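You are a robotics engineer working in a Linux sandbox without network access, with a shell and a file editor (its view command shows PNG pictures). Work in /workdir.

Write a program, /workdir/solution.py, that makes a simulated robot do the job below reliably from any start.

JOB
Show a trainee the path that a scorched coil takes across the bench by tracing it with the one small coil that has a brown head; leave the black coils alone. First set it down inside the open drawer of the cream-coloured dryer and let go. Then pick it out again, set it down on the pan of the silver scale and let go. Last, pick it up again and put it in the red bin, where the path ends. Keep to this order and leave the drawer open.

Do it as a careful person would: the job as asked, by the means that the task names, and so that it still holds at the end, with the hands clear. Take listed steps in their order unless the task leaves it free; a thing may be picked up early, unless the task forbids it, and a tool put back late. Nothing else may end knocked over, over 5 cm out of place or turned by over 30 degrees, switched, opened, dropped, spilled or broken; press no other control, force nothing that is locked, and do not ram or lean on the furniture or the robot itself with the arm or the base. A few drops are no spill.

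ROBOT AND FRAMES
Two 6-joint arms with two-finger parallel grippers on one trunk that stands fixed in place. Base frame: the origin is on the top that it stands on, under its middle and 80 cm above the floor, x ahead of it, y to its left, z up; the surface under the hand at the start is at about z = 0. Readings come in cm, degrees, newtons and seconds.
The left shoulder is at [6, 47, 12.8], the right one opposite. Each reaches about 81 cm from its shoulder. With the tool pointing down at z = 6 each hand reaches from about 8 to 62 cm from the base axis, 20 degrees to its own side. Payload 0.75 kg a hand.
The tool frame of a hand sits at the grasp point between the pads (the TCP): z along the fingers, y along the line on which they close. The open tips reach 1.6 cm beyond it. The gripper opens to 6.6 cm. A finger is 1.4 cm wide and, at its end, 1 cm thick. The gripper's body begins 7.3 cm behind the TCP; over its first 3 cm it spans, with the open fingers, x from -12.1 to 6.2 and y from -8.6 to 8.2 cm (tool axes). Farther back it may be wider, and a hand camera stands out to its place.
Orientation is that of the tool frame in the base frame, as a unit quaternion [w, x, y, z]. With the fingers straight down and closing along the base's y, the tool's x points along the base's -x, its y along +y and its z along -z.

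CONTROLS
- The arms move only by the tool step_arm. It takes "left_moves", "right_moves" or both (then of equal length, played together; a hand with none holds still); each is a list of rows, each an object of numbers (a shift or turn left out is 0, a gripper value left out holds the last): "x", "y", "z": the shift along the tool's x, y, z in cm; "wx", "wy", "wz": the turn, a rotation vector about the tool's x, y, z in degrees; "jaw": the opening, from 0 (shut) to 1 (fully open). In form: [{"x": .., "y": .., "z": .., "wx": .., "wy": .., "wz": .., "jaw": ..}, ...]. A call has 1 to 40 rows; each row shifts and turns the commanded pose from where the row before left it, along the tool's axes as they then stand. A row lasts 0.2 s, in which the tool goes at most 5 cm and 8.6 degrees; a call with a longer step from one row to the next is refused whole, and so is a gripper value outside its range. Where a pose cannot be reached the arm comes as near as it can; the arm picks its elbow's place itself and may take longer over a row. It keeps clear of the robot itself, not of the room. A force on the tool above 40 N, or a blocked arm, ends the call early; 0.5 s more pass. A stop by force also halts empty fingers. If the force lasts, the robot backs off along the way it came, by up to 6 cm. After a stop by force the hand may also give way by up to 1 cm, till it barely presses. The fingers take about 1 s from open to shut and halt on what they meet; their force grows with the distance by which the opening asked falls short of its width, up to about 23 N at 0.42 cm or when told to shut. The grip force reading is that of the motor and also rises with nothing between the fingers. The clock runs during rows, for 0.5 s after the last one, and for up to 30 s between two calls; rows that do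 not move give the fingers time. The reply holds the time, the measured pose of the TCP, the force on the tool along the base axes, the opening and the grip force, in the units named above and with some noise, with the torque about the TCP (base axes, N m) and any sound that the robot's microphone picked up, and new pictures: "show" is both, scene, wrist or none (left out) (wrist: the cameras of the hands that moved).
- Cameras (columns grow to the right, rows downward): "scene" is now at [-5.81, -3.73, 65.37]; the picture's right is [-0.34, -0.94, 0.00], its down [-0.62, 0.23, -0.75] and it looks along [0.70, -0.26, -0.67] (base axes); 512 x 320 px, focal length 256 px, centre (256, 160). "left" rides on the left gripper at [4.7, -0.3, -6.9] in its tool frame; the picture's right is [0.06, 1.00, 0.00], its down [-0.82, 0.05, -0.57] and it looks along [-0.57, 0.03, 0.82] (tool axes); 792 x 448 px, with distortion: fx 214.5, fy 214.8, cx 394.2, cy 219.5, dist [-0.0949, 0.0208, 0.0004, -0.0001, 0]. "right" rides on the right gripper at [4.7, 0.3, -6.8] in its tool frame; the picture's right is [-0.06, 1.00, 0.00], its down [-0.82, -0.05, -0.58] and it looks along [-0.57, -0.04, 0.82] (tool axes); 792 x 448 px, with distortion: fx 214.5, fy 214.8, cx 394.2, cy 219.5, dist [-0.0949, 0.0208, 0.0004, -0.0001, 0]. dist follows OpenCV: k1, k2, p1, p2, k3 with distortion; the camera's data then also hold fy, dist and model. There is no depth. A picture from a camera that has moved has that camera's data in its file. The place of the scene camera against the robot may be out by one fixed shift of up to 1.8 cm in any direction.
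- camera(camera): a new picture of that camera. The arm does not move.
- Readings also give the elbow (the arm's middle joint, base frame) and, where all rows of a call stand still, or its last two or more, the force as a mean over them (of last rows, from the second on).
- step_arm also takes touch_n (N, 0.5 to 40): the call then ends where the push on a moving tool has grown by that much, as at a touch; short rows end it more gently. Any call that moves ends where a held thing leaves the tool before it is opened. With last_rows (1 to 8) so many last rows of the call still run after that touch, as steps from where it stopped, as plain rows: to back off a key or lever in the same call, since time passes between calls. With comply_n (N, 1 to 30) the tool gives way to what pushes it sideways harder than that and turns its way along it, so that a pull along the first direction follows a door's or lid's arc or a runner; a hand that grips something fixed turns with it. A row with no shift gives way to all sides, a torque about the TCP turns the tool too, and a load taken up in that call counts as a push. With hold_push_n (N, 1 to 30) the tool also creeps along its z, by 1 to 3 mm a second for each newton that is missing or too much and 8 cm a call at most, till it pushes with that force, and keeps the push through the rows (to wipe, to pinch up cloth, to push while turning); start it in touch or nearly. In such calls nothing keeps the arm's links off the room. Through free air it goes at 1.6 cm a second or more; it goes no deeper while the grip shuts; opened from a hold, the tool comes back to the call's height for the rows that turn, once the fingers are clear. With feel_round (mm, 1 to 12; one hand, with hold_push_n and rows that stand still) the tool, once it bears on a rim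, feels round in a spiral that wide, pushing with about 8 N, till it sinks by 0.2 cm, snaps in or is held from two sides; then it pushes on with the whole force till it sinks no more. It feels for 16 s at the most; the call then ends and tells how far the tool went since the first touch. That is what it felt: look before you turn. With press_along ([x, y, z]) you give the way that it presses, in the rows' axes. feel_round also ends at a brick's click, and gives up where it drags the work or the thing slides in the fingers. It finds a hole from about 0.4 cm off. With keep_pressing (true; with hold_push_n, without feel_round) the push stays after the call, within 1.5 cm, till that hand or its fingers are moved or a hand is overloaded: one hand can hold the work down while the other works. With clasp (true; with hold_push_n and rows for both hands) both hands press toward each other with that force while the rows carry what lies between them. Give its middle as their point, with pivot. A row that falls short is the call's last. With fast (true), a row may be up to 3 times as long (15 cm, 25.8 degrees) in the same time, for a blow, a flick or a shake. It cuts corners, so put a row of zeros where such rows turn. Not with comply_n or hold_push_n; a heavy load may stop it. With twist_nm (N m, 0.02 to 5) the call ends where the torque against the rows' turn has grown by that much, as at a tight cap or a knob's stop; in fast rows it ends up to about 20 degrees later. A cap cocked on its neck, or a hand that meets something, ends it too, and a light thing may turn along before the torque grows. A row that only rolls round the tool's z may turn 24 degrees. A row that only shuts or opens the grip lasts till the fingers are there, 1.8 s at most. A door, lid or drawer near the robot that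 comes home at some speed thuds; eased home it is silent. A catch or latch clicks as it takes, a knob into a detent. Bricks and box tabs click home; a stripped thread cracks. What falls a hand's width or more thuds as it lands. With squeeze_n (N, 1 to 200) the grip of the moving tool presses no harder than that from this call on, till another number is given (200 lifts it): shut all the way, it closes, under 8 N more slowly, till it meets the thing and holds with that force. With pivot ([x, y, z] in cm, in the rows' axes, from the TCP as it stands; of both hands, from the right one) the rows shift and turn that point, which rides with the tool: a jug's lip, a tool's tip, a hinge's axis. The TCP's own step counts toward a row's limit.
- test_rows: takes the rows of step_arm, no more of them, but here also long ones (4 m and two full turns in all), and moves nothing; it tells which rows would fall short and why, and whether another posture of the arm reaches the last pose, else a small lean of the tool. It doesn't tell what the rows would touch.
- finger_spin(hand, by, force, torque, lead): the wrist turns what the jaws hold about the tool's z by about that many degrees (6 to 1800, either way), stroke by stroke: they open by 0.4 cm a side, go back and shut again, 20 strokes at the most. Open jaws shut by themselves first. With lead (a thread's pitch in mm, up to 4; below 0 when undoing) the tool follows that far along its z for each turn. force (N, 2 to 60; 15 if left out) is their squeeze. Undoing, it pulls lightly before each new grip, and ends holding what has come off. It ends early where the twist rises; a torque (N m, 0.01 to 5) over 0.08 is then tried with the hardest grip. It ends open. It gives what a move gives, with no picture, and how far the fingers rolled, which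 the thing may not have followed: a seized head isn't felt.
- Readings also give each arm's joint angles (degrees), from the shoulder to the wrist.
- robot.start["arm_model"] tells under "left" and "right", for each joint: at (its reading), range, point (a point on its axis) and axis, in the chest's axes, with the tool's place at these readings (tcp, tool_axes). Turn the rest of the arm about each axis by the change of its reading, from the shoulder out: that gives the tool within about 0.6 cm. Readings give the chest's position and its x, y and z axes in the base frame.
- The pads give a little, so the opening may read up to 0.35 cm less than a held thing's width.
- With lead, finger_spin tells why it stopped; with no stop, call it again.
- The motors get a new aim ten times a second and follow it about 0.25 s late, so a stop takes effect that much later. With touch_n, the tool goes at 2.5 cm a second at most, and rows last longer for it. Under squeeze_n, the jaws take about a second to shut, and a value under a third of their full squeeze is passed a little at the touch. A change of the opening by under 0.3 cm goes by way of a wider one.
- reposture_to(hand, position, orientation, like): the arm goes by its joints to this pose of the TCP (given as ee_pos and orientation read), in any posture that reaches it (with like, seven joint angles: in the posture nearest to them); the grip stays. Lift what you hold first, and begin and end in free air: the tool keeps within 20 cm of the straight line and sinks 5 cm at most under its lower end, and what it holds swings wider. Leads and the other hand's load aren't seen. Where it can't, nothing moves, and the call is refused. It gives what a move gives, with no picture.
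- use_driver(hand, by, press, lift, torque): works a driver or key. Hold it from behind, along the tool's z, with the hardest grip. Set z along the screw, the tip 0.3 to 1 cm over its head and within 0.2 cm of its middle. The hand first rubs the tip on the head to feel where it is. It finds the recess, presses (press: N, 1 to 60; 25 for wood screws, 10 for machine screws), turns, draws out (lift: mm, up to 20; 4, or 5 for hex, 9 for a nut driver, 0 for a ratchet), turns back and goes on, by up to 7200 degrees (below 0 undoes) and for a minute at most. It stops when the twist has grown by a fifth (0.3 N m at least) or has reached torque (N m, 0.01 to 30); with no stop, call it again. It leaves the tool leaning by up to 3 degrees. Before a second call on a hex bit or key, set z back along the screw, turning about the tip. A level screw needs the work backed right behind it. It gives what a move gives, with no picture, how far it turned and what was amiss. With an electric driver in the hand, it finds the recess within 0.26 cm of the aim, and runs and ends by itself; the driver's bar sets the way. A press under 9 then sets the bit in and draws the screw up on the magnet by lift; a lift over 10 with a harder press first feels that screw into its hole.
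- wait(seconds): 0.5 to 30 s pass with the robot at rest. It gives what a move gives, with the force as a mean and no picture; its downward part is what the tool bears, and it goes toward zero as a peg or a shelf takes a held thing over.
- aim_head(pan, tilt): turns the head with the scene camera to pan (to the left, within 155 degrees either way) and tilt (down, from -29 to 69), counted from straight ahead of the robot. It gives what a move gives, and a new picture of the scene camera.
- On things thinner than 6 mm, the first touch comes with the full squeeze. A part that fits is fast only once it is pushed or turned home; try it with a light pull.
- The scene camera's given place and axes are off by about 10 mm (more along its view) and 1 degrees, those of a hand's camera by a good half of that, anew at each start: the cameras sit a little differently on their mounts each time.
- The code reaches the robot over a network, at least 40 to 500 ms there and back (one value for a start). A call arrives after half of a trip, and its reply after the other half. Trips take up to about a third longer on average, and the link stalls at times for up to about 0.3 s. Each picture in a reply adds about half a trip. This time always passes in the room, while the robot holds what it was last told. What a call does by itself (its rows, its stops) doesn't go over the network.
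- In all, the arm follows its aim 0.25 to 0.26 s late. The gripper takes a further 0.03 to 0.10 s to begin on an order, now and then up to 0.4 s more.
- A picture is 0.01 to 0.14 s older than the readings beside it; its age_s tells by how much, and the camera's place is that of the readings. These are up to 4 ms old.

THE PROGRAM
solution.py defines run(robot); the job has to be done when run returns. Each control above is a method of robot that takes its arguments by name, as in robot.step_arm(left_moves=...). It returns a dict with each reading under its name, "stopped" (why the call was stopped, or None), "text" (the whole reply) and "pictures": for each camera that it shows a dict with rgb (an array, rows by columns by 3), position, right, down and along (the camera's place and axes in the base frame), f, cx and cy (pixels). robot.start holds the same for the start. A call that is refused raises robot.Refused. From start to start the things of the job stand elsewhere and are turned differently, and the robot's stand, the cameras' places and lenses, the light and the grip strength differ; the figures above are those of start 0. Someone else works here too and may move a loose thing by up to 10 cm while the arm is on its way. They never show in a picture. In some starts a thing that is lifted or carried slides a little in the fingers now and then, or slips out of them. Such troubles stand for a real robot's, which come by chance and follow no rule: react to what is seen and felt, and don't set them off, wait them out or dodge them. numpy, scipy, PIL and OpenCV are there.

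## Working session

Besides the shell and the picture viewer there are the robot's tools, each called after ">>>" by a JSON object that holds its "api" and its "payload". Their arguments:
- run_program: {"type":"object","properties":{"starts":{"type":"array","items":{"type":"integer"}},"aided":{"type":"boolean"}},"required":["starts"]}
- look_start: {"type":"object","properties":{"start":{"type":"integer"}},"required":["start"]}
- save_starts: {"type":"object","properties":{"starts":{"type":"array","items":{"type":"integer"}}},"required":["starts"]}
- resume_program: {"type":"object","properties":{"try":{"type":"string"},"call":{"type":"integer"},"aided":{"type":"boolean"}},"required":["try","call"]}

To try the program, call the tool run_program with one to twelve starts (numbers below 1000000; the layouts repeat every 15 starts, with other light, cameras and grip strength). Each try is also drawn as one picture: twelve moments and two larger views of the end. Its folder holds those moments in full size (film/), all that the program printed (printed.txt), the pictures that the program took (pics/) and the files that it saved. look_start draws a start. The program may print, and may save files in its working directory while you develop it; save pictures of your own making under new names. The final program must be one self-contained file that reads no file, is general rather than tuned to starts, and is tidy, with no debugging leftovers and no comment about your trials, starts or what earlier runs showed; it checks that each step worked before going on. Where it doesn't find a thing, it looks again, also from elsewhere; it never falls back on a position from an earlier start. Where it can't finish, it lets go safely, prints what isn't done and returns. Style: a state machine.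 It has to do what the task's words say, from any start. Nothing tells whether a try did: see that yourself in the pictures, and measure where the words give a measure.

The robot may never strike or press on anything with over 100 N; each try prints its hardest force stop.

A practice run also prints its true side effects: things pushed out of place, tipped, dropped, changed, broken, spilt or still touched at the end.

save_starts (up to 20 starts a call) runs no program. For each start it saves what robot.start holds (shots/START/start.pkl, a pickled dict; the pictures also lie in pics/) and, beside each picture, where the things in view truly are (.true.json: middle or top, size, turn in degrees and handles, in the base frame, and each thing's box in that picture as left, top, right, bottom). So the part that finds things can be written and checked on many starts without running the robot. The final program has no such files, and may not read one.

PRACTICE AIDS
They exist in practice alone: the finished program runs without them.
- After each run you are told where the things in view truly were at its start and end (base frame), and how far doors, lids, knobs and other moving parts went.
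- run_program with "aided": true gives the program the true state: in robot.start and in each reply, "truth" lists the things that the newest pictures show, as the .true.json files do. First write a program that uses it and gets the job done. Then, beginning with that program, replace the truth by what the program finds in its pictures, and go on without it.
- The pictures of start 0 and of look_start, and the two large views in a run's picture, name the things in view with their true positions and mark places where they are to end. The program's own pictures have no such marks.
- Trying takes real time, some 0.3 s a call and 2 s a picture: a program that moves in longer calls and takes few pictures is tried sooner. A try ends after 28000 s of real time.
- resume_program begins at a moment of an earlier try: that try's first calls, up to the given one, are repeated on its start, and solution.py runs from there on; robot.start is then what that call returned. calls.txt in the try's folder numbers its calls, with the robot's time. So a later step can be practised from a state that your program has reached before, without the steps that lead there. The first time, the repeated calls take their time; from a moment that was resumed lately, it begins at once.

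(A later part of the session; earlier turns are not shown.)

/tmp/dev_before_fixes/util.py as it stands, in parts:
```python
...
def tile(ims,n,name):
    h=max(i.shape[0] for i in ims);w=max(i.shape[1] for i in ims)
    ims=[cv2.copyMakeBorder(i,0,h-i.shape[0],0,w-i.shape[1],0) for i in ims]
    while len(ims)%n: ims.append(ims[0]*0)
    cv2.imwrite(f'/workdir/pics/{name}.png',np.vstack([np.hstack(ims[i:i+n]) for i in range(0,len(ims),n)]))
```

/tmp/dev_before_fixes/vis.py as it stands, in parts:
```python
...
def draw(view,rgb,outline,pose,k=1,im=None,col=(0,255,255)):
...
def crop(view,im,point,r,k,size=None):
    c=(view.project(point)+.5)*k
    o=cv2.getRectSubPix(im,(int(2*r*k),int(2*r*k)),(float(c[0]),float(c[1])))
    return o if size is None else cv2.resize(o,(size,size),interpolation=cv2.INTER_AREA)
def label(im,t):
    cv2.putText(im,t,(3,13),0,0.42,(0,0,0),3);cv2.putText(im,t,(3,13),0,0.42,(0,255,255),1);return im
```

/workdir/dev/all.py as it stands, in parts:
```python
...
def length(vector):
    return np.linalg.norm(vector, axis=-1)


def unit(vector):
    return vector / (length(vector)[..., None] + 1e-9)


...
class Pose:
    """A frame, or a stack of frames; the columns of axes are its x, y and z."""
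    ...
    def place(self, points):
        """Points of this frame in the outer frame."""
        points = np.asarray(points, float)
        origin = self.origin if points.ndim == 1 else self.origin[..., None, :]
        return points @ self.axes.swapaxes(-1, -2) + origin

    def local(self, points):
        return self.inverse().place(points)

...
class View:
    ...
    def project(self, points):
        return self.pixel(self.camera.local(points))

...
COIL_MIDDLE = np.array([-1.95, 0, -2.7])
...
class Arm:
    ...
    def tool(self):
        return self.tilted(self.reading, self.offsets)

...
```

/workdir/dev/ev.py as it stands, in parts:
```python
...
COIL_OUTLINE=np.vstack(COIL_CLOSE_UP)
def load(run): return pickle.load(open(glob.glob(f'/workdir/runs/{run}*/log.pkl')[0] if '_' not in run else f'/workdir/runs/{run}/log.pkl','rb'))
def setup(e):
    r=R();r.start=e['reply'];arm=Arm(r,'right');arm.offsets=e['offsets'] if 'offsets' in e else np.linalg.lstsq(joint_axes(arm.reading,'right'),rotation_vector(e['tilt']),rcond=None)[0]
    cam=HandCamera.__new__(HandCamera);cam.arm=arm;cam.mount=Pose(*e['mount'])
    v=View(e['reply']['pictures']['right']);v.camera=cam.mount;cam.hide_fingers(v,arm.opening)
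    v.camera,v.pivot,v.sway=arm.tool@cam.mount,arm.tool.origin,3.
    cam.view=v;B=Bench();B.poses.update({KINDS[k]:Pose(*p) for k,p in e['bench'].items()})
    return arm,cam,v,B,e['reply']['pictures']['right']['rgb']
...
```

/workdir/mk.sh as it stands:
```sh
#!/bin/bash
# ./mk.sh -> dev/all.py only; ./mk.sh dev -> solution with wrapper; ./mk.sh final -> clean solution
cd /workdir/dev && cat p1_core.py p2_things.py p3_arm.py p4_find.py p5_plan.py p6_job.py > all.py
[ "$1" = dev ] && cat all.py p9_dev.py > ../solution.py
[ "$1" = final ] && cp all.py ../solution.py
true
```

```bash
cd /workdir && sed -n '/== grasp leg 0/,/== recover/p' runs/010_start8/trace.txt | cut -c1-230 | sed 's/^ *//' | head -80
```

```text
== grasp leg 0 t 52.0 call 14 stance [ 79.7  28.    6.6 -81.3 -17.1  -2.9] op 3.79 TRUE [10.2, -22.1, 3.4] 83.0 0
step n=1 t 52.8 at [11.02, -19.53, 6.49] err [0.18, 0.12, 0.22] rot [-0.1 -0.7  0.2] F [-1.6, 0.7, 6.3] op 3.79  
search_coil #4 ['0.56'] [ 11.1 -19.6   5.6] yaw 88 tilt 2 [ 11.1 -21.6   3.6] TRUE [10.2, -22.1, 3.4] 83.0 0
step n=2 t 57.9 at [11.1, -19.62, 6.33] err [0.26, 0.03, 0.06] rot [-0.4 -0.7 -0.1] F [-0.8, -4.8, 1.8] op 0.58  
step n=4 t 59.2 at [11.14, -20.12, 10.19] err [0.3, -0.47, -1.08] rot [-2.3 -0.7 -0.3] F [1.0, 0.7, -10.7] op 0.58  
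== carry leg 0 t 59.2 call 17 stance [ 79.2  27.4  10.2 -80.9 -17.6  -0.8] op 0.58 TRUE [10.1, -22.6, 7.3] 84.0 2
vantage [ -0.7  23.5  24.    1.5   0.4 -15.6]
step n=7 t 61.7 at [10.18, -25.29, 23.18] err [0.05, 0.1, -0.85] rot [-1.6 -0.8 -0.1] F [0.7, 1.7, -8.7] op 0.58  
step n=16 t 65.5 at [28.16, -47.17, 23.79] err [0.16, 0.08, -0.24] rot [ 0.   0.6 -0.3] F [8.2, 0.6, 5.6] op 0.58  
step n=1 t 66.3 at [29.2, -47.29, 23.8] err [-0.33, -0.02, -0.23] rot [ 0.1  0.2 -0.2] F [-8.2, 2.2, -7.9] op 0.58  
step n=1 t 67.0 at [29.28, -47.28, 23.82] err [-0.25, -0.01, -0.21] rot [ 0.1  0.2 -0.2] F [-8.5, 2.4, -6.7] op 0.58  
held #5 0.38 [ 0.2 -0.   0.7] was [ 0.2 -0.   0.9] turn [-0.3  0.9 -0.6] now [ 29.3 -47.3  23.1] yaw 91 tilt 1 old [ 29.4 -47.3  22.9] yaw 91 tilt 0 TRUE [28.9, -48.7, 21.0] 88.0 4
locate #6 dryer's drawer 0.41 sup 0.56 [ 35.5 -50.7  -0.2] yaw 3 tilt 6 lean [ 5.9  0.2 -0. ] was [ 34.6 -47.2  -0.2] yaw 1 tilt 0 offsets [0. 0. 0. 0. 0.]
== set_down leg 0 t 67.0 call 21 stance [ -0.7  23.3  23.8  -1.1   5.  -15.2] op 0.58 TRUE [28.9, -48.7, 21.0] 88.0 4
step n=6 t 73.2 at [35.36, -46.95, 15.52] err [0.12, -0.14, 0.68] rot [ 0.3 -0.9 -0.1] F [1.2, -0.2, 6.5] op 0.58  
step n=1 t 73.9 at [35.35, -46.94, 15.49] err [0.11, -0.13, 0.65] rot [ 0.2 -0.8 -0. ] F [-0.1, -1.8, 6.9] op 0.58  
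held #7 0.38 [0.3 0.  0.6] was [ 0.2 -0.   0.9] turn [0.7 0.  0. ] now [ 35.3 -46.9  14.8] yaw 91 tilt 1 old [ 35.5 -46.9  14.6] yaw 91 tilt 1 TRUE [35.0, -48.8, 12.8] 90.0 2
locate #8 dryer's drawer 0.39 sup 0.58 [ 35.6 -48.8   0. ] yaw 1 tilt 1 lean [-0.6 -0.9  0. ] was [ 35.4 -48.8  -0.4] yaw 1 tilt 0 offsets [-0.4  0.2  4.6  0.2  1.6]
step n=2 t 78.8 at [35.76, -46.88, 12.84] err [0.26, -0.03, 0.69] rot [-0.1 -0.6  0.1] F [1.2, -1.0, 7.1] op 0.58  
step n=2 t 79.7 at [35.6, -46.86, 10.47] err [0.25, 0.08, 0.56] rot [ 0.  -0.7 -0.1] F [1.0, 1.9, 7.0] op 0.58  
step n=4 t 81.1 at [35.69, -46.9, 10.22] err [0.34, 0.04, 0.46] rot [ 0.  -0.8 -0.1] F [0.7, 2.4, 7.1] op 0.58  
step n=4 t 82.5 at [35.66, -46.9, 10.09] err [0.31, 0.04, 0.48] rot [ 0.  -0.7 -0.1] F [1.5, 0.8, 5.2] op 0.58  
step n=4 t 83.8 at [35.58, -46.9, 9.93] err [0.23, 0.04, 0.47] rot [ 0.2 -0.7 -0.1] F [-0.2, 0.5, 6.9] op 0.58  
step n=4 t 85.2 at [35.56, -46.92, 9.81] err [0.21, 0.02, 0.5] rot [ 0.2 -0.7 -0.1] F [0.7, -0.3, 6.7] op 0.58  
step n=4 t 86.5 at [35.59, -46.9, 9.67] err [0.24, 0.04, 0.51] rot [ 0.2 -0.7 -0.1] F [0.8, -0.4, 7.2] op 0.58  
step n=4 t 87.9 at [35.54, -46.9, 9.46] err [0.19, 0.04, 0.45] rot [ 0.1 -0.7  0. ] F [-0.9, -0.2, 6.7] op 0.58  
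step n=4 t 89.3 at [35.58, -46.89, 9.41] err [0.23, 0.05, 0.55] rot [ 0.1 -0.7  0. ] F [0.1, 0.0, 7.2] op 0.58  
step n=4 t 90.7 at [35.59, -46.88, 9.22] err [0.24, 0.06, 0.51] rot [ 0.1 -0.7  0. ] F [1.5, 0.1, 7.1] op 0.58  
step n=4 t 92.0 at [35.64, -46.86, 9.08] err [0.29, 0.08, 0.52] rot [ 0.1 -0.7  0. ] F [0.0, 1.0, 8.6] op 0.58  
step n=4 t 93.4 at [35.75, -46.9, 9.07] err [0.4, 0.04, 0.66] rot [ 0.2 -1.2  0. ] F [2.9, 0.2, 13.7] op 0.58  
step n=2 t 94.8 at [35.66, -46.91, 8.92] err [0.31, 0.03, 0.51] rot [ 0.1 -0.8  0. ] F [0.1, 0.0, 5.7] op 3.18  
step n=5 t 96.3 at [34.04, -46.98, 14.58] err [-0.21, -0.04, -0.67] rot [-0.1  1.3 -0.3] F [1.5, -1.1, -9.7] op 3.18  
== find_coil leg 0 t 96.3 call 37 stance [  0.   28.   14.6   1.    0.4 -13.8] op 3.18 TRUE [31.9, -49.3, 3.7] 91.0 84
hold 0.6 3.8 cost 0.0 [  0.2  29.5   9.3   0.1   0.  -20. ] -> 0.0 tilt 0 [  0.   29.4   9.3   1.    0.3 -20. ]
vantage [ -4.1  27.4  21.4   5.1   1.4 -13.7]
step n=3 t 101.5 at [33.25, -48.8, 20.67] err [-0.07, 0.14, -0.75] rot [0.1 0.9 0.3] F [2.1, 0.4, -8.6] op 3.18  
step n=1 t 102.3 at [33.25, -48.8, 20.76] err [-0.07, 0.14, -0.66] rot [0.1 0.9 0.3] F [2.3, 0.8, -8.8] op 3.18  
search_coil #9 ['0.54', '0.49'] [ 30.3 -47.4   3.8] yaw 92 tilt 84 [ 32.3 -49.3   3.7] TRUE [31.9, -49.3, 3.7] 91.0 84
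== check leg 0 t 102.3 call 39 stance [ -3.8  27.3  20.8   5.1   1.4 -12.6] op 3.18 TRUE [31.9, -49.3, 3.7] 91.0 84
locate #10 dryer's drawer 0.48 sup 0.64 [ 35.4 -48.9  -0.2] yaw 1 tilt 0 lean [ 0.1 -0.1  0. ] was [ 35.7 -48.9   0. ] yaw 1 tilt 0 offsets [-0.4 -0.1  4.3 -0.   1.7]
== approach leg 1 t 102.3 call 39 stance [ -3.8  27.3  20.8   5.    1.4 -12.7] op 3.18 TRUE [31.9, -49.3, 3.7] 91.0 84
hold 0.6 3.8 cost 2.0 [-1.  24.3  4.9  2.8 -0.  -0. ] -> 2.3 tilt 84 [37.7 36.   3.7 22.5 -0.   0. ]
step n=2 t 114.3 at [33.33, -48.9, 21.06] err [0.01, 0.04, -0.36] rot [0.  0.6 0.2] F [6.4, -1.9, -0.9] op 3.78  
step n=4 t 116.3 at [30.44, -47.23, 12.34] err [0.14, -0.05, 0.54] rot [ 0.1 -1.  -0.2] F [-0.6, -0.6, 4.8] op 3.78  
step n=1 t 117.0 at [30.43, -47.25, 12.22] err [0.13, -0.07, 0.42] rot [-0.  -0.8 -0.2] F [-2.3, 0.5, 4.4] op 3.78  
search_coil #11 ['0.52', '0.46'] [ 30.7 -47.6   3.2] yaw 92 tilt 86 [ 32.7 -49.4   3. ] TRUE [31.9, -49.3, 3.7] 91.0 84
step n=3 t 121.1 at [30.61, -47.64, 9.29] err [0.25, 0.01, 0.49] rot [-0.2 -0.8  0.1] F [0.9, 0.8, 7.8] op 3.78  
step n=1 t 121.9 at [30.59, -47.64, 9.24] err [0.23, 0.01, 0.44] rot [-0.1 -0.8  0.1] F [1.2, 2.0, 7.1] op 3.78  
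search_coil #12 ['0.55', '0.46', '0.42', '0.40'] [ 30.7 -47.5   3.2] yaw 92 tilt 88 [ 32.7 -49.4   3.1] TRUE [31.9, -49.3, 3.7] 91.0 84
step n=3 t 125.9 at [30.48, -47.5, 6.2] err [0.2, 0.14, 0.46] rot [-0.  -0.7  0. ] F [0.7, 0.2, 7.3] op 3.78  
step n=1 t 126.7 at [30.47, -47.5, 6.15] err [0.19, 0.14, 0.41] rot [-0.  -0.6  0. ] F [0.7, 0.8, 6.9] op 3.78  
search_coil #13 []   TRUE [31.9, -49.3, 3.7] 91.0 84
step n=5 t 130.7 at [29.88, -47.62, 12.11] err [-0.18, 0.12, -0.62] rot [-0.1  1.  -0. ] F [1.9, 1.3, -9.7] op 3.78  
== find_coil leg 1 t 130.7 call 47 stance [-1.5 23.9 12.1  3.9  2.  -1.5] op 3.78 TRUE [31.9, -49.3, 3.7] 91.0 84
hold 0.6 3.8 cost 1.9 [-1.2 24.7  4.9  3.3  0.   0. ] -> 2.3 tilt 84 [37.7 36.   3.7 22.5 -0.   0. ]
vantage [ -5.8  24.7  19.4   7.8   2.  -14.9]
step n=3 t 135.1 at [30.42, -49.18, 18.74] err [-0.13, 0.31, -0.62] rot [ 0.1  1.4 -0.2] F [1.7, 1.6, -9.5] op 3.78  
step n=1 t 135.8 at [30.42, -49.29, 18.86] err [-0.13, 0.2, -0.5] rot [-0.   1.3 -0.2] F [3.6, 1.9, -6.5] op 3.78  
search_coil #14 ['0.51', '0.46', '0.43'] [ 30.3 -47.4   4. ] yaw 92 tilt 83 [ 32.4 -49.3   3.8] TRUE [31.9, -49.3, 3.7] 91.0 84
== check leg 1 t 135.8 call 49 stance [ -5.4  24.5  18.9   7.2   1.8 -13.4] op 3.78 TRUE [31.9, -49.3, 3.7] 91.0 84
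== approach leg 1 t 135.8 call 49 stance [ -5.4  24.5  18.9   7.2   1.8 -13.4] op 3.78 TRUE [31.9, -49.3, 3.7] 91.0 84
hold 0.6 3.8 cost 5.5 [-1.1 24.3  4.9  3.3  0.   0. ] -> 2.3 tilt 84 [37.7 36.   3.7 22.5 -0.   0. ]
step n=2 t 141.9 at [30.5, -49.32, 19.02] err [-0.05, 0.17, -0.34] rot [ 0.   0.8 -0.1] F [4.0, 0.4, -3.2] op 3.78  
step n=4 t 143.6 at [30.57, -47.48, 12.5] err [0.13, -0.02, 0.51] rot [ 0.2 -1.  -0.2] F [1.8, -1.6, 6.3] op 3.78  
step n=1 t 144.4 at [30.55, -47.46, 12.43] err [0.11, -0.0, 0.44] rot [ 0.2 -0.8 -0.2] F [0.6, -0.8, 5.9] op 3.78  
search_coil #15 ['0.53', '0.46', '0.39'] [ 30.6 -47.5   3.2] yaw 92 tilt 87 [ 32.7 -49.4   3. ] TRUE [31.9, -49.3, 3.7] 91.0 84
step n=3 t 147.3 at [30.49, -47.74, 9.31] err [0.23, 0.05, 0.53] rot [-0.3 -0.7  0. ] F [0.2, 1.0, 7.0] op 3.78  
step n=1 t 148.1 at [30.46, -47.75, 9.25] err [0.2, 0.04, 0.47] rot [-0.2 -0.7  0. ] F [0.9, 1.6, 6.0] op 3.78  
search_coil #16 ['0.54', '0.49', '0.45'] [ 30.7 -47.5   3.1] yaw 92 tilt 88 [ 32.8 -49.4   3. ] TRUE [31.9, -49.3, 3.7] 91.0 84
step n=3 t 151.1 at [30.57, -47.62, 6.27] err [0.24, 0.1, 0.62] rot [-0.  -1.1  0.2] F [1.4, 0.8, 7.0] op 3.78  
step n=1 t 151.9 at [30.55, -47.62, 6.23] err [0.22, 0.1, 0.58] rot [ 0.1 -1.1  0.2] F [1.1, 1.6, 7.7] op 3.78  
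search_coil #17 []   TRUE [31.9, -49.3, 3.7] 91.0 84
step n=5 t 155.1 at [29.83, -47.88, 12.0] err [-0.22, 0.05, -0.64] rot [0.1 1.  0.1] F [1.0, 1.5, -9.4] op 3.78  
== find_coil leg 1 t 155.1 call 57 stance [-2.1 23.8 12.   4.7  3.6 -1.9] op 3.78 TRUE [31.9, -49.3, 3.7] 91.0 84
hold 0.6 3.8 cost 2.1 [-1.2 24.6  4.9  3.2  0.3 -5. ] -> 2.1 tilt 84 [37.6 35.9  3.7 22.6  1.9 -4.6]
vantage [ -6.2  23.4  19.1   8.2   2.9 -19.8]
step n=4 t 158.6 at [29.26, -49.36, 18.85] err [0.03, 0.16, -0.2] rot [-0.1  0.8 -0.1] F [8.0, 1.3, 2.5] op 3.78  
step n=1 t 159.4 at [29.27, -49.41, 18.91] err [0.04, 0.11, -0.14] rot [-0.1  0.5 -0.1] F [8.5, 1.0, 1.7] op 3.78  
search_coil #18 ['0.48', '0.43', '0.38', '0.34'] [ 31.6 -47.2   1.4] yaw 92 tilt 86 [ 33.6 -49.1   1.3] TRUE [31.9, -49.3, 3.7] 91.0 84
== check leg 1 t 159.4 call 59 stance [ -5.9  23.4  18.9   7.8   2.6 -19.1] op 3.78 TRUE [31.9, -49.3, 3.7] 91.0 84
```

```bash
cd /workdir && sed -n '28,42p' runs/010_start8/calls.txt | cut -c1-200; ls runs/010_start8/film; for s in 7 31; do echo START $s; awk '/== set_down leg/{p=1} /== check/{p=0} p' runs/010_start$s/trace.txt | sed 's/^ *//' | cut -c1-210 | grep -v -e vantage -e 'hold 0' | awk -v leg=$([ $s = 7 ] && echo 2 || echo 1) '/== set_down/{p=($4==leg)} p' | head -24; done
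```

```text
28 83.8 s step_arm
29 85.2 s step_arm
30 86.5 s step_arm
31 87.9 s step_arm
32 89.3 s step_arm
33 90.7 s step_arm
34 92.0 s step_arm
35 93.4 s step_arm
36 94.8 s step_arm
37 96.3 s step_arm
38 101.5 s step_arm
39 102.3 s step_arm
40 114.3 s step_arm
41 116.3 s step_arm
42 117.0 s step_arm
00_0s.png
01_7s.png
02_44s.png
03_58s.png
04_79s.png
05_89s.png
06_114s.png
07_131s.png
08_159s.png
09_178s.png
10_219s.png
11_235s.png
START 7
== set_down leg 2 t 225.3 call 83 stance [ 53.5  50.8  21.1  37.4  14.8 -19.5] op 0.55 TRUE [38.2, -6.3, 18.2] -178.0 1
step n=7 t 230.1 at [34.64, 1.53, 11.98] err [0.05, -0.37, -0.38] rot [-1.1  0.1 -0. ] F [-8.8, -13.8, -1.2] op 0.55  
step n=1 t 231.1 at [34.65, 1.56, 11.99] err [0.06, -0.34, -0.37] rot [-1.1  0.1 -0. ] F [-8.7, -12.7, -1.3] op 0.55  
held #27 0.38 [-0.2  0.   0.7] was [0.1 0.  0.8] turn [-0.2 -0.5 -0.8] now [34.6  2.  11.4] yaw -178 tilt 1 old [34.6  1.8 11.3] yaw -179 tilt 1 TRUE [36.7, 1.5, 9.1] -178.0 1
locate #28 red bin 0.58 sup 0.71 [36.5  2.3  0.2] yaw -44 tilt 1 lean [-0.7 -0.4  0. ] was [36.5  2.2 -0.1] yaw -44 tilt 0 offsets [-1.   0.1  1.1  0.   2. ]
step n=2 t 234.6 at [34.78, 2.1, 10.66] err [0.26, -0.14, 0.13] rot [-0.6 -0.4 -0.2] F [1.6, 1.5, 5.6] op 0.55  
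step n=1 t 235.7 at [34.55, 1.99, 10.12] err [0.23, -0.06, 0.09] rot [-0.3 -0.8  0.1] F [2.6, 2.9, 5.3] op 0.55  
step n=2 t 236.9 at [34.55, 1.94, 7.97] err [0.21, -0.03, 0.1] rot [-0.5 -0.5  0.3] F [2.2, 2.5, 5.1] op 0.55  
step n=4 t 238.6 at [34.53, 1.91, 7.84] err [0.19, -0.06, 0.12] rot [-0.5 -0.5  0.2] F [1.9, 1.7, 4.7] op 0.55  
step n=4 t 240.2 at [34.55, 1.9, 7.64] err [0.21, -0.07, 0.07] rot [-0.6 -0.5  0.2] F [0.0, -1.3, 5.7] op 0.55  
step n=4 t 241.8 at [34.59, 1.94, 7.52] err [0.25, -0.03, 0.1] rot [-0.6 -0.6  0. ] F [1.9, 1.7, 6.0] op 0.55  
step n=4 t 243.4 at [34.61, 1.91, 7.39] err [0.27, -0.06, 0.12] rot [-0.6 -0.7 -0. ] F [1.4, 2.2, 4.4] op 0.55  
step n=4 t 245.0 at [34.61, 1.91, 7.25] err [0.27, -0.06, 0.13] rot [-0.6 -0.6  0.2] F [1.3, 1.6, 5.3] op 0.55  
step n=4 t 246.7 at [34.6, 1.88, 7.1] err [0.26, -0.09, 0.13] rot [-0.6 -0.6  0.2] F [0.1, 2.0, 5.3] op 0.55  
step n=4 t 248.3 at [34.61, 1.9, 6.89] err [0.27, -0.07, 0.07] rot [-0.7 -0.6  0. ] F [0.1, -0.2, 4.6] op 0.55  
step n=4 t 249.9 at [34.64, 1.93, 6.72] err [0.3, -0.04, 0.05] rot [-0.6 -0.7 -0. ] F [1.7, 1.1, 4.7] op 0.55  
step n=4 t 251.5 at [34.63, 1.93, 6.62] err [0.29, -0.04, 0.1] rot [-0.6 -0.6  0.2] F [2.0, 3.6, 6.7] op 0.55  
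step n=4 t 253.1 at [34.65, 1.96, 6.6] err [0.31, -0.01, 0.23] rot [-0.5 -0.8  0. ] F [2.3, 3.1, 8.1] op 0.55  
step n=2 t 254.8 at [34.57, 1.99, 6.39] err [0.23, 0.02, 0.02] rot [-0.3 -0.5  0.1] F [-3.7, -2.5, 3.7] op 3.17  
step n=5 t 256.6 at [34.35, 0.24, 10.5] err [-0.04, -0.05, -2.5] rot [-2.4  1.2  0.2] F [-0.6, 0.5, -7.9] op 3.17  
== find_coil leg 2 t 256.6 call 100 stance [ 59.   55.1  10.5  31.7  13.8 -18.3] op 3.17 TRUE [36.9, -1.0, 1.1] -172.0 84
step n=3 t 261.6 at [37.31, -2.54, 15.99] err [0.07, 0.19, -2.22] rot [-2.   1.2  0.2] F [-1.3, -0.7, -6.1] op 3.17  
step n=1 t 262.7 at [37.31, -2.56, 16.13] err [0.07, 0.17, -2.08] rot [-2.   1.   0.2] F [-1.9, -0.8, -6.4] op 3.17  
search_coil #29 ['0.53'] [35.3 -2.1  0.6] yaw -173 tilt 84 [37.   0.1  0.4] TRUE [36.9, -1.0, 1.1] -172.0 84
START 31
== set_down leg 1 t 160.8 call 56 stance [ 42.   25.6  22.9 -12.2  -4.9 -24.1] op 0.59 TRUE [23.2, -27.5, 20.7] -61.0 2
step n=8 t 165.3 at [35.01, -27.71, 13.43] err [-0.45, -0.13, -0.1] rot [-0.3  0.3  0.2] F [-10.7, -5.8, -2.6] op 0.59  
step n=1 t 166.1 at [35.04, -27.7, 13.44] err [-0.42, -0.12, -0.09] rot [-0.3  0.3  0.2] F [-10.3, -5.7, -1.1] op 0.59  
held #17 0.47 [-0.1  0.2  0.7] was [0.1 0.  0.9] turn [-0.1  0.7  0.5] now [ 35.3 -27.4  12.8] yaw -61 tilt 1 old [ 35.2 -27.6  12.6] yaw -61 tilt 0 TRUE [33.5, -25.7, 11.3] -61.0 2
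locate #18 scale 0.41 sup 0.55 [ 34.2 -25.4  -0.4] yaw 1 tilt 0 lean [-0.3  0.4  0. ] was [ 34.7 -25.8  -0.4] yaw -1 tilt 0 offsets [ 1.3 -1.2  0.6 -1.3 -0.7]
step n=2 t 169.1 at [35.44, -27.14, 11.65] err [0.09, -0.04, 0.52] rot [ 0.5 -0.3 -0.2] F [2.3, -0.2, 7.3] op 0.59  
step n=1 t 169.9 at [35.03, -27.16, 11.01] err [0.19, 0.03, 0.5] rot [ 0.6 -0.5 -0.1] F [1.9, -0.4, 6.2] op 0.59  
step n=2 t 170.9 at [34.85, -27.18, 8.89] err [0.11, 0.07, 0.56] rot [ 0.3 -0.6  0.2] F [1.1, 0.7, 7.3] op 0.59  
step n=4 t 172.2 at [34.83, -27.21, 8.54] err [0.09, 0.04, 0.36] rot [ 0.3 -0.4  0.1] F [1.0, -0.4, 6.1] op 0.59  
step n=4 t 173.7 at [34.88, -27.2, 8.44] err [0.14, 0.05, 0.41] rot [ 0.4 -0.6  0.1] F [1.5, 1.1, 6.2] op 0.59  
step n=4 t 175.0 at [34.84, -27.21, 8.36] err [0.1, 0.04, 0.48] rot [ 0.4 -0.6  0.1] F [1.8, 0.7, 6.6] op 0.59  
step n=4 t 176.4 at [34.85, -27.23, 8.17] err [0.11, 0.02, 0.44] rot [ 0.4 -0.5  0. ] F [2.0, 1.2, 7.4] op 0.59  
step n=4 t 177.8 at [34.85, -27.21, 8.04] err [0.11, 0.04, 0.46] rot [ 0.4 -0.5  0. ] F [1.1, 0.4, 6.7] op 0.59  
step n=4 t 179.2 at [34.83, -27.2, 7.86] err [0.09, 0.05, 0.43] rot [ 0.4 -0.6  0.1] F [1.3, -0.5, 7.2] op 0.59  
step n=4 t 180.6 at [34.81, -27.22, 7.75] err [0.07, 0.03, 0.47] rot [ 0.4 -0.6  0.1] F [1.7, 0.2, 6.7] op 0.59  
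step n=4 t 182.0 at [34.85, -27.2, 7.52] err [0.11, 0.05, 0.39] rot [ 0.4 -0.6  0.1] F [2.0, 1.5, 6.7] op 0.59  
step n=4 t 183.4 at [34.76, -27.2, 7.41] err [0.02, 0.05, 0.43] rot [ 0.3 -0.6  0.2] F [2.5, 0.8, 8.1] op 0.59  
step n=4 t 184.8 at [34.79, -27.17, 7.32] err [0.05, 0.08, 0.49] rot [ 0.3 -0.6  0.2] F [0.6, 0.3, 7.0] op 0.59  
step n=4 t 186.2 at [34.87, -27.13, 7.31] err [0.13, 0.12, 0.63] rot [ 0.6 -0.8  0.3] F [0.3, -0.9, 10.5] op 0.59  
step n=2 t 187.6 at [34.82, -27.14, 7.12] err [0.08, 0.11, 0.44] rot [ 0.3 -0.6  0.2] F [1.2, 2.5, 6.6] op 3.23  
step n=5 t 189.2 at [33.17, -28.39, 12.27] err [-0.14, -0.31, -1.05] rot [-0.7  1.  -0. ] F [1.4, 0.5, -10.1] op 3.23  
== find_coil leg 1 t 189.2 call 74 stance [ 34.4  32.9  12.3  -3.8  -1.9 -22.5] op 3.23 TRUE [30.1, -27.0, 2.5] -60.0 84
step n=3 t 193.4 at [29.73, -27.92, 18.71] err [-0.04, -0.17, -0.94] rot [-0.8  0.7  0. ] F [1.3, 0.4, -8.5] op 3.23  
step n=1 t 194.2 at [29.7, -27.91, 18.8] err [-0.07, -0.16, -0.85] rot [-0.8  0.7  0. ] F [2.7, -0.1, -8.1] op 3.23  
```

```bash
cd /workdir && cat > solution.py <<'E'
def run(robot):
    def show(tag, r):
        t=[t for t in r.get('truth',[]) if t['name']=='coil part' and t['centre'][1]<30]
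        print(tag, r['time'], r['right_ee_pos'], r['right_opening'], r['right_contact_force'], [(x['centre'],x['yaw'],x.get('tilt')) for x in t])
    show('held', robot.step_arm(right_moves=[{"z":0.0}], show="wrist"))
    show('open', robot.step_arm(right_moves=[{"jaw":3.2/6.6},{"z":0.0}], show="wrist"))
    show('wait', robot.step_arm(right_moves=[{"z":0.0}]*5, show="wrist"))
    for i in range(4): show('back', robot.step_arm(right_moves=[{"z":-1.0}], show="wrist"))
E
```

```text
(no output)
```

>>> {"api": "resume_program", "payload": {"try": "010_start8", "call": 35, "aided": true}}

```text
start 8: the program ran to its end; ended at 100 s after 7 calls; force stops 0; side effects: none; picture: runs/011_start8/film.png
truly, at the start (base frame, cm): coil part middle [10.2, -22.1, 3.4], turned 83.0 degrees; dryer drawer tray top [35.0, -49.0, 3.0], turned -90.0 degrees; parts scale pan top [38.7, -25.5, 1.8], turned -90.0 degrees; reject bin middle [21.6, 4.2, 2.5], turned 169.0 degrees; coil part middle [29.5, 42.9, 14.2], turned -91.0 degrees; coil part middle [29.7, 55.0, 14.2], turned -91.0 degrees; coil part middle [38.4, 48.8, 14.2], turned -92.0 degrees; dryer heat switch middle [48.0, -49.0, 15.6], turned to 0.0 degrees (shut 0.0, open 90.0); dryer power switch middle [48.0, -40.5, 15.6], turned to 0.0 degrees (shut 0.0, open 90.0); coil part middle [29.8, 61.2, 14.2], turned -90.0 degrees; coil part middle [38.2, 36.6, 14.2], turned -91.0 degrees; dryer start button middle [48.0, -57.5, 14.6], slid to -0.0 (shut 0.0, open 0.4); coil part middle [47.2, 48.6, 14.2], turned -91.0 degrees; coil part middle [47.1, 42.5, 14.2], turned -91.0 degrees; coil part middle [47.3, 54.7, 14.2], turned -91.0 degrees; dryer drawer middle [30.5, -49.0, 4.9], slid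 to 16.0 (shut 0.0, open 16.0)
truly, at the end (base frame, cm): coil part middle [31.8, -49.2, 3.7], turned 91.0 degrees; dryer drawer tray top [35.1, -49.0, 3.0], turned -90.0 degrees; parts scale pan top [38.7, -25.5, 1.8], turned -90.0 degrees; reject bin middle [21.6, 4.2, 2.5], turned 169.0 degrees; dryer drawer middle [30.6, -49.0, 4.9], slid to 15.93 (shut 0.0, open 16.0); dryer heat switch middle [48.0, -49.0, 15.6], turned to 0.0 degrees (shut 0.0, open 90.0); dryer power switch middle [48.0, -40.5, 15.6], turned to 0.0 degrees (shut 0.0, open 90.0); coil part middle [29.5, 42.9, 14.2], turned -91.0 degrees; parts scale tare button middle [28.3, -31.0, 1.9], slid to -0.0 (shut 0.0, open 0.2); coil part middle [29.7, 55.0, 14.2], turned -91.0 degrees; coil part middle [38.4, 48.8, 14.2], turned -92.0 degrees; coil part middle [29.8, 61.2, 14.2], turned -90.0 degrees; coil part middle [38.2, 36.6, 14.2], turned -91.0 degrees; parts scale middle [36.9, -25.5, 0.9], turned -90.0 degrees; coil part middle [38.7, 61.0, 14.2], turned -91.0 degrees; coil part middle [47.2, 48.6, 14.2], turned -91.0 degrees
truly, parts that move: dryer heat switch turns from 0 (shut) to 90 (open) degrees: 0 at the start, 0 to 0 on the way, 0 at the end; dryer power switch turns from 0 (shut) to 90 (open) degrees: 0 at the start, 0 to 0 on the way, 0 at the end; dryer start button slides from 0 (shut) to 4 (open) mm: -0 at the start, -0 to -0 on the way, -0 at the end; dryer drawer slides from 0 (shut) to 160 (open) mm: 160 at the start, 159.3 to 160 on the way, 159.3 at the end; press ram slides from 0 (shut) to 31 (open) mm: -0 at the start, -0 to -0 on the way, -0 at the end; parts scale tare button slides from 0 (shut) to 2 (open) mm: -0 at the start, -0 to -0 on the way, -0 at the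 end
held 94.0 [35.71, -46.91, 9.06] 0.6 [0.7, 1.1, 10.4] [([35.3, -48.9, 6.4], 90.0, 1)]
open 95.4 [35.66, -46.89, 8.9] 3.17 [-0.5, 0.3, 4.3] [([35.3, -49.0, 6.4], 90.0, 0)]
wait 97.0 [35.63, -46.89, 8.85] 3.17 [-0.1, -0.2, 3.2] [([35.3, -49.0, 6.4], 90.0, 1)]
back 97.9 [34.94, -46.98, 8.74] 3.17 [5.4, -0.8, -7.4] [([34.6, -49.1, 6.4], 90.0, 12)]
back 98.7 [34.48, -46.95, 9.61] 3.17 [1.2, -1.1, -10.1] [([31.8, -49.2, 3.7], 91.0, 84)]
back 99.5 [34.35, -46.92, 10.62] 3.17 [1.5, -1.4, -10.1] [([31.8, -49.2, 3.7], 91.0, 84)]
back 100.3 [34.05, -46.82, 11.56] 3.17 [1.5, -1.7, -9.8] [([31.8, -49.2, 3.7], 91.0, 84)]
```

```bash
cd /workdir && ls runs/011_start8/pics | tail -20; python - <<'E'
import sys;sys.path.insert(0,'dev')
from util import *
fs=sorted(glob.glob('runs/011_start8/pics/*right.png'))[-7:-2]
ims=[cv2.resize(np.uint8(np.clip(cv2.imread(f)[130:400,250:550]*1.6,0,255)),None,fx=2,fy=2,interpolation=cv2.INTER_CUBIC) for f in (fs[0],fs[2],fs[3],fs[4])]
tile(ims,2,'m1')
E
```

```text
048_right.json
048_right.png
049_right.json
049_right.png
051_right.json
051_right.png
052_right.json
052_right.png
053_right.json
053_right.png
054_right.json
054_right.png
055_right.json
055_right.png
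```

View /workdir/pics/m1.png

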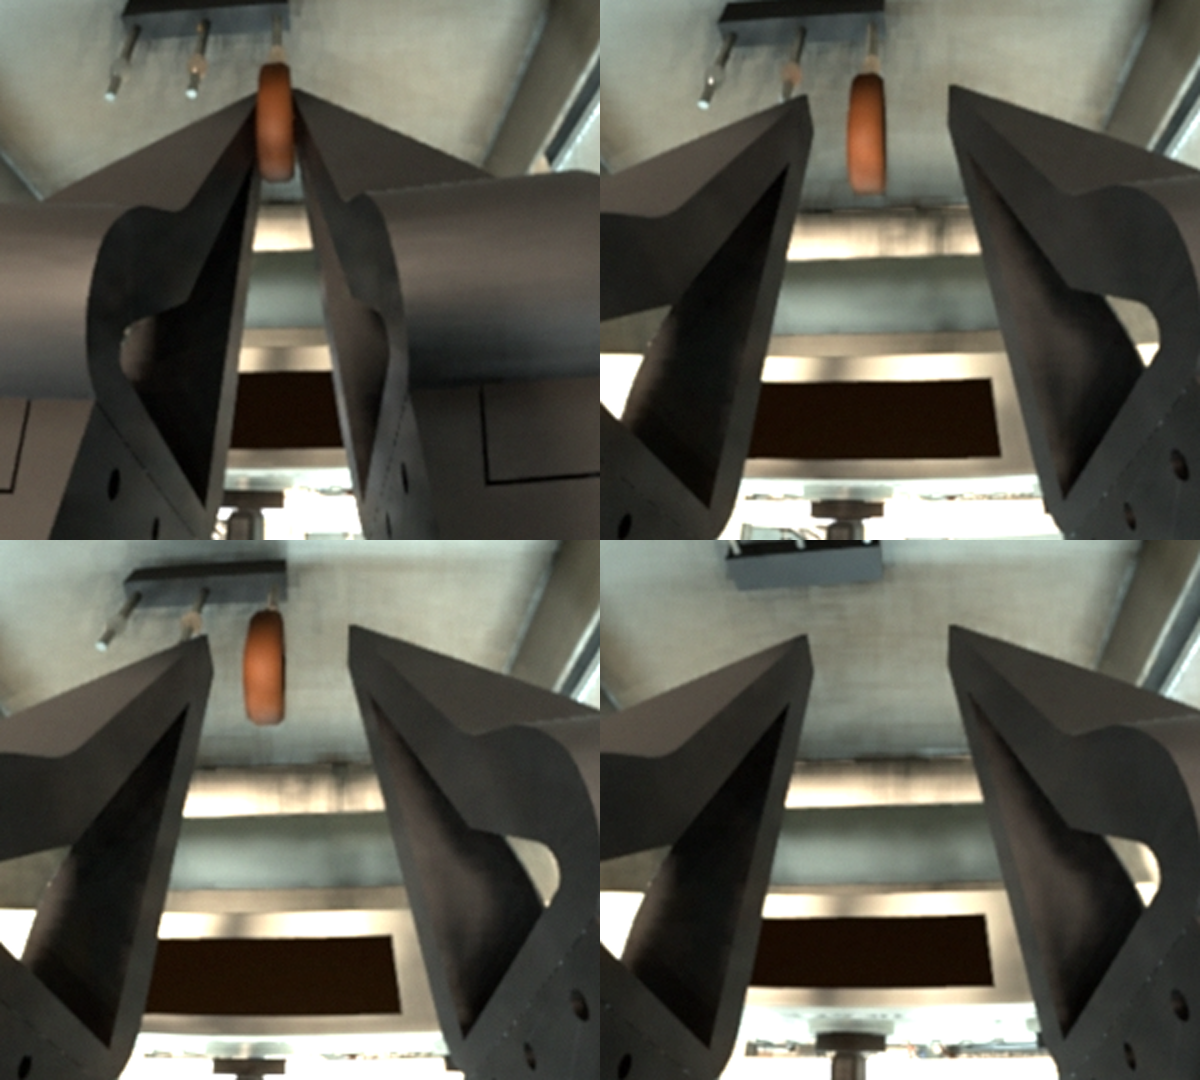

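```bash
cd /workdir && cat coil.txt | head -30; cat > t29.py <<'E'
import sys;sys.path.insert(0,'dev')
from ev import *
ims=[]
for run,idx in(('010_start8',(1,2)),('010_start0',(1,2)),('010_start13',(1,2)),('010_start33',(1,2))):
    E=load(run)['events']
    for i in idx:
        e=E[i];arm,cam,v,B,rgb=setup(e);p=Pose(*e['fits'][0][:2])
        k=40;xs=np.arange(-5.2,1.3,1/k);zs=np.arange(2,-6,-1/k)
        P=np.stack(np.broadcast_arrays(xs[None,:],0,zs[:,None]),-1)
        im=cv2.remap(np.ascontiguousarray(np.uint8(np.clip(rgb[:,:,::-1]*1.3,0,255))),np.float32(v.project(p.place(P.reshape(-1,3))).reshape(len(zs),len(xs),2)),None,cv2.INTER_CUBIC)
        for z in range(-5,2): cv2.line(im,(0,int((2-z)*k)),(14,int((2-z)*k)),(0,255,255));cv2.putText(im,str(z),(16,int((2-z)*k)+4),0,.4,(0,255,255))
        for x in(-3.9,-1.95):
            for z in(-.5,-1,-1.5): cv2.line(im,(int((x+5.2+.35)*k),int((2-z)*k)),(int((x+5.2+.6)*k),int((2-z)*k)),(0,255,0))
        ims.append(label(im,f"{np.degrees(np.arcsin(unit(p.local(v.camera.origin))[2])):.0f} deg"))
tile(ims,4,'m1')
E
python t29.py
```

```text
0 [0.52 0.57 0.6  0.55 0.51 0.59 0.63 0.61 0.5  0.56 0.58 0.64 0.44 0.5  0.56 0.52 0.53 0.59 0.64 0.63] 0.575
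1 [0.54 0.59 0.62 0.56 0.51 0.6  0.64 0.62 0.51 0.59 0.61 0.68 0.46 0.52 0.59 0.56 0.55 0.6  0.67 0.66] 0.583
2 [0.54 0.59 0.62 0.57 0.51 0.6  0.64 0.63 0.51 0.59 0.61 0.68 0.46 0.52 0.6  0.56 0.55 0.6  0.67 0.67] 0.586
3 [0.54 0.59 0.62 0.57 0.51 0.6  0.64 0.63 0.51 0.59 0.61 0.68 0.46 0.52 0.6  0.56 0.55 0.6  0.67 0.67] 0.587
{'l': 2.3, 'w': 0.35, 'h': 1.3, 'rx': 1.95, 'rt': 0.322, 'rw': 0.94, 'rh': 1.392}
3/22 [-0.34  0.18 -0.07] [ 1.11  2.03 -0.92] 0.54
3/23 [-0.45  0.17  0.06] [ 0.74  1.49 -0.35] 0.6
3/24 [-0.23 -0.02 -0.31] [1.15 2.45 0.63] 0.62
3/25 [-0.1  -0.22 -0.57] [0.13 4.43 0.3 ] 0.56
5/22 [-0.53  1.34  0.15] [4.15 1.92 0.18] 0.51
5/23 [-0.6  1.1  0.3] [4.72 1.94 0.51] 0.6
5/24 [-0.52  0.95  0.15] [4.64 2.24 0.04] 0.64
5/25 [-1.6   0.75 -0.06] [4.75 4.51 0.78] 0.63
7/22 [ 0.08 -0.73  0.04] [-1.35 -1.09 -4.76] 0.51
7/23 [ 0.2  -0.79  0.19] [-1.43 -0.31 -3.04] 0.59
7/24 [ 0.26 -0.84  0.07] [-0.72  0.1  -3.14] 0.61
7/25 [ 0.53 -0.65 -0.37] [-1.01  0.33 -3.41] 0.68
9/22 [ 0.06 -0.39  0.07] [-3.02 -3.59  7.45] 0.46
9/23 [ 0.09 -0.21  0.02] [-3.38 -3.53  7.37] 0.52
9/24 [ 0.11 -0.1   0.28] [-3.71 -1.92  5.76] 0.6
9/25 [0.67 0.14 0.2 ] [-2.87 -1.67  6.44] 0.56
11/22 [-0.44  0.13  0.89] [ 1.68 -3.16  1.09] 0.56
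11/23 [-0.22  0.27  0.23] [ 1.47 -2.96 -0.53] 0.61
11/24 [-0.33  0.28  0.46] [ 1.46 -3.3  -0.26] 0.67
11/25 [-0.25  0.48  0.21] [ 1.95 -1.25  0.26] 0.67
```

View /workdir/pics/m1.png

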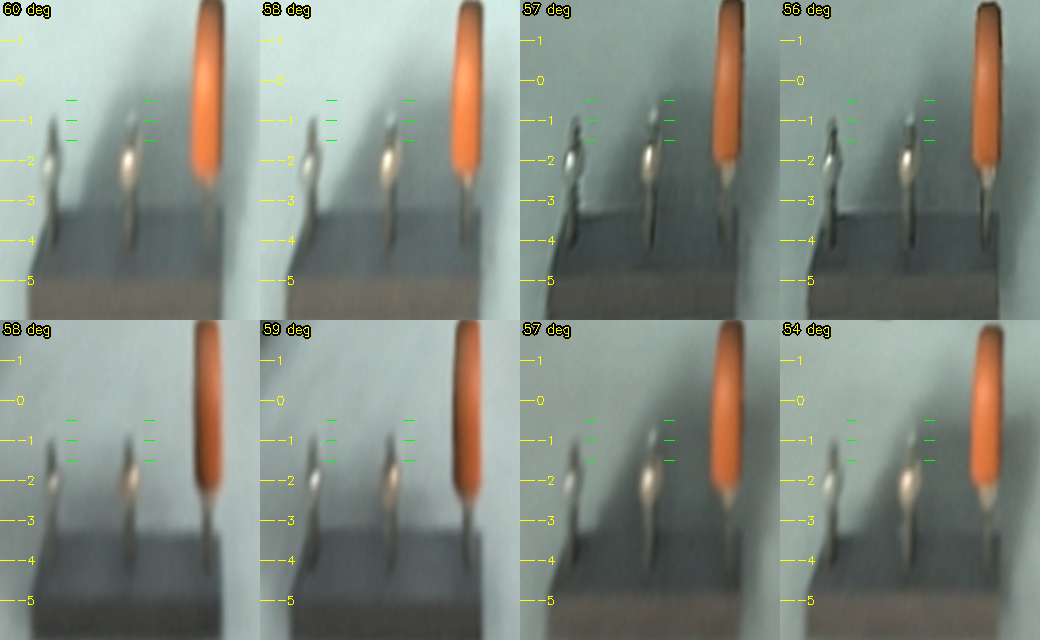

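```bash
cd /workdir && ./mk.sh dev && cat > t30.py <<'E'
import sys;sys.path.insert(0,'dev')
from ev import *
E=load(sys.argv[1])['events'];ims=[]
for i in map(int,sys.argv[2:]):
    e=E[i];arm,cam,v,B,rgb=setup(e);rgb=np.uint8(np.clip(rgb*1.4,0,255))
    if e['what']=='held': p=arm.tool@Pose(*e['fit'][:2]);m=e['fit'][2]
    elif e['fits']: p=Pose(*e['fits'][0][:2]);m=e['fits'][0][2]
    else: p=Pose(*e['known']);m=0
    r=max(45,v.focal[0]*4.5/length(p.origin-v.camera.origin));c=p.place(COIL_MIDDLE)
    ims+=[label(crop(v,draw(v,rgb,COIL_OUTLINE,p,3),c,r,3,390),f'#{i} {m:.2f}')]
tile(ims,3,'m1')
E
python t30.py 010_start8 9 11 12 13 14 18
```

```text
(no output)
```

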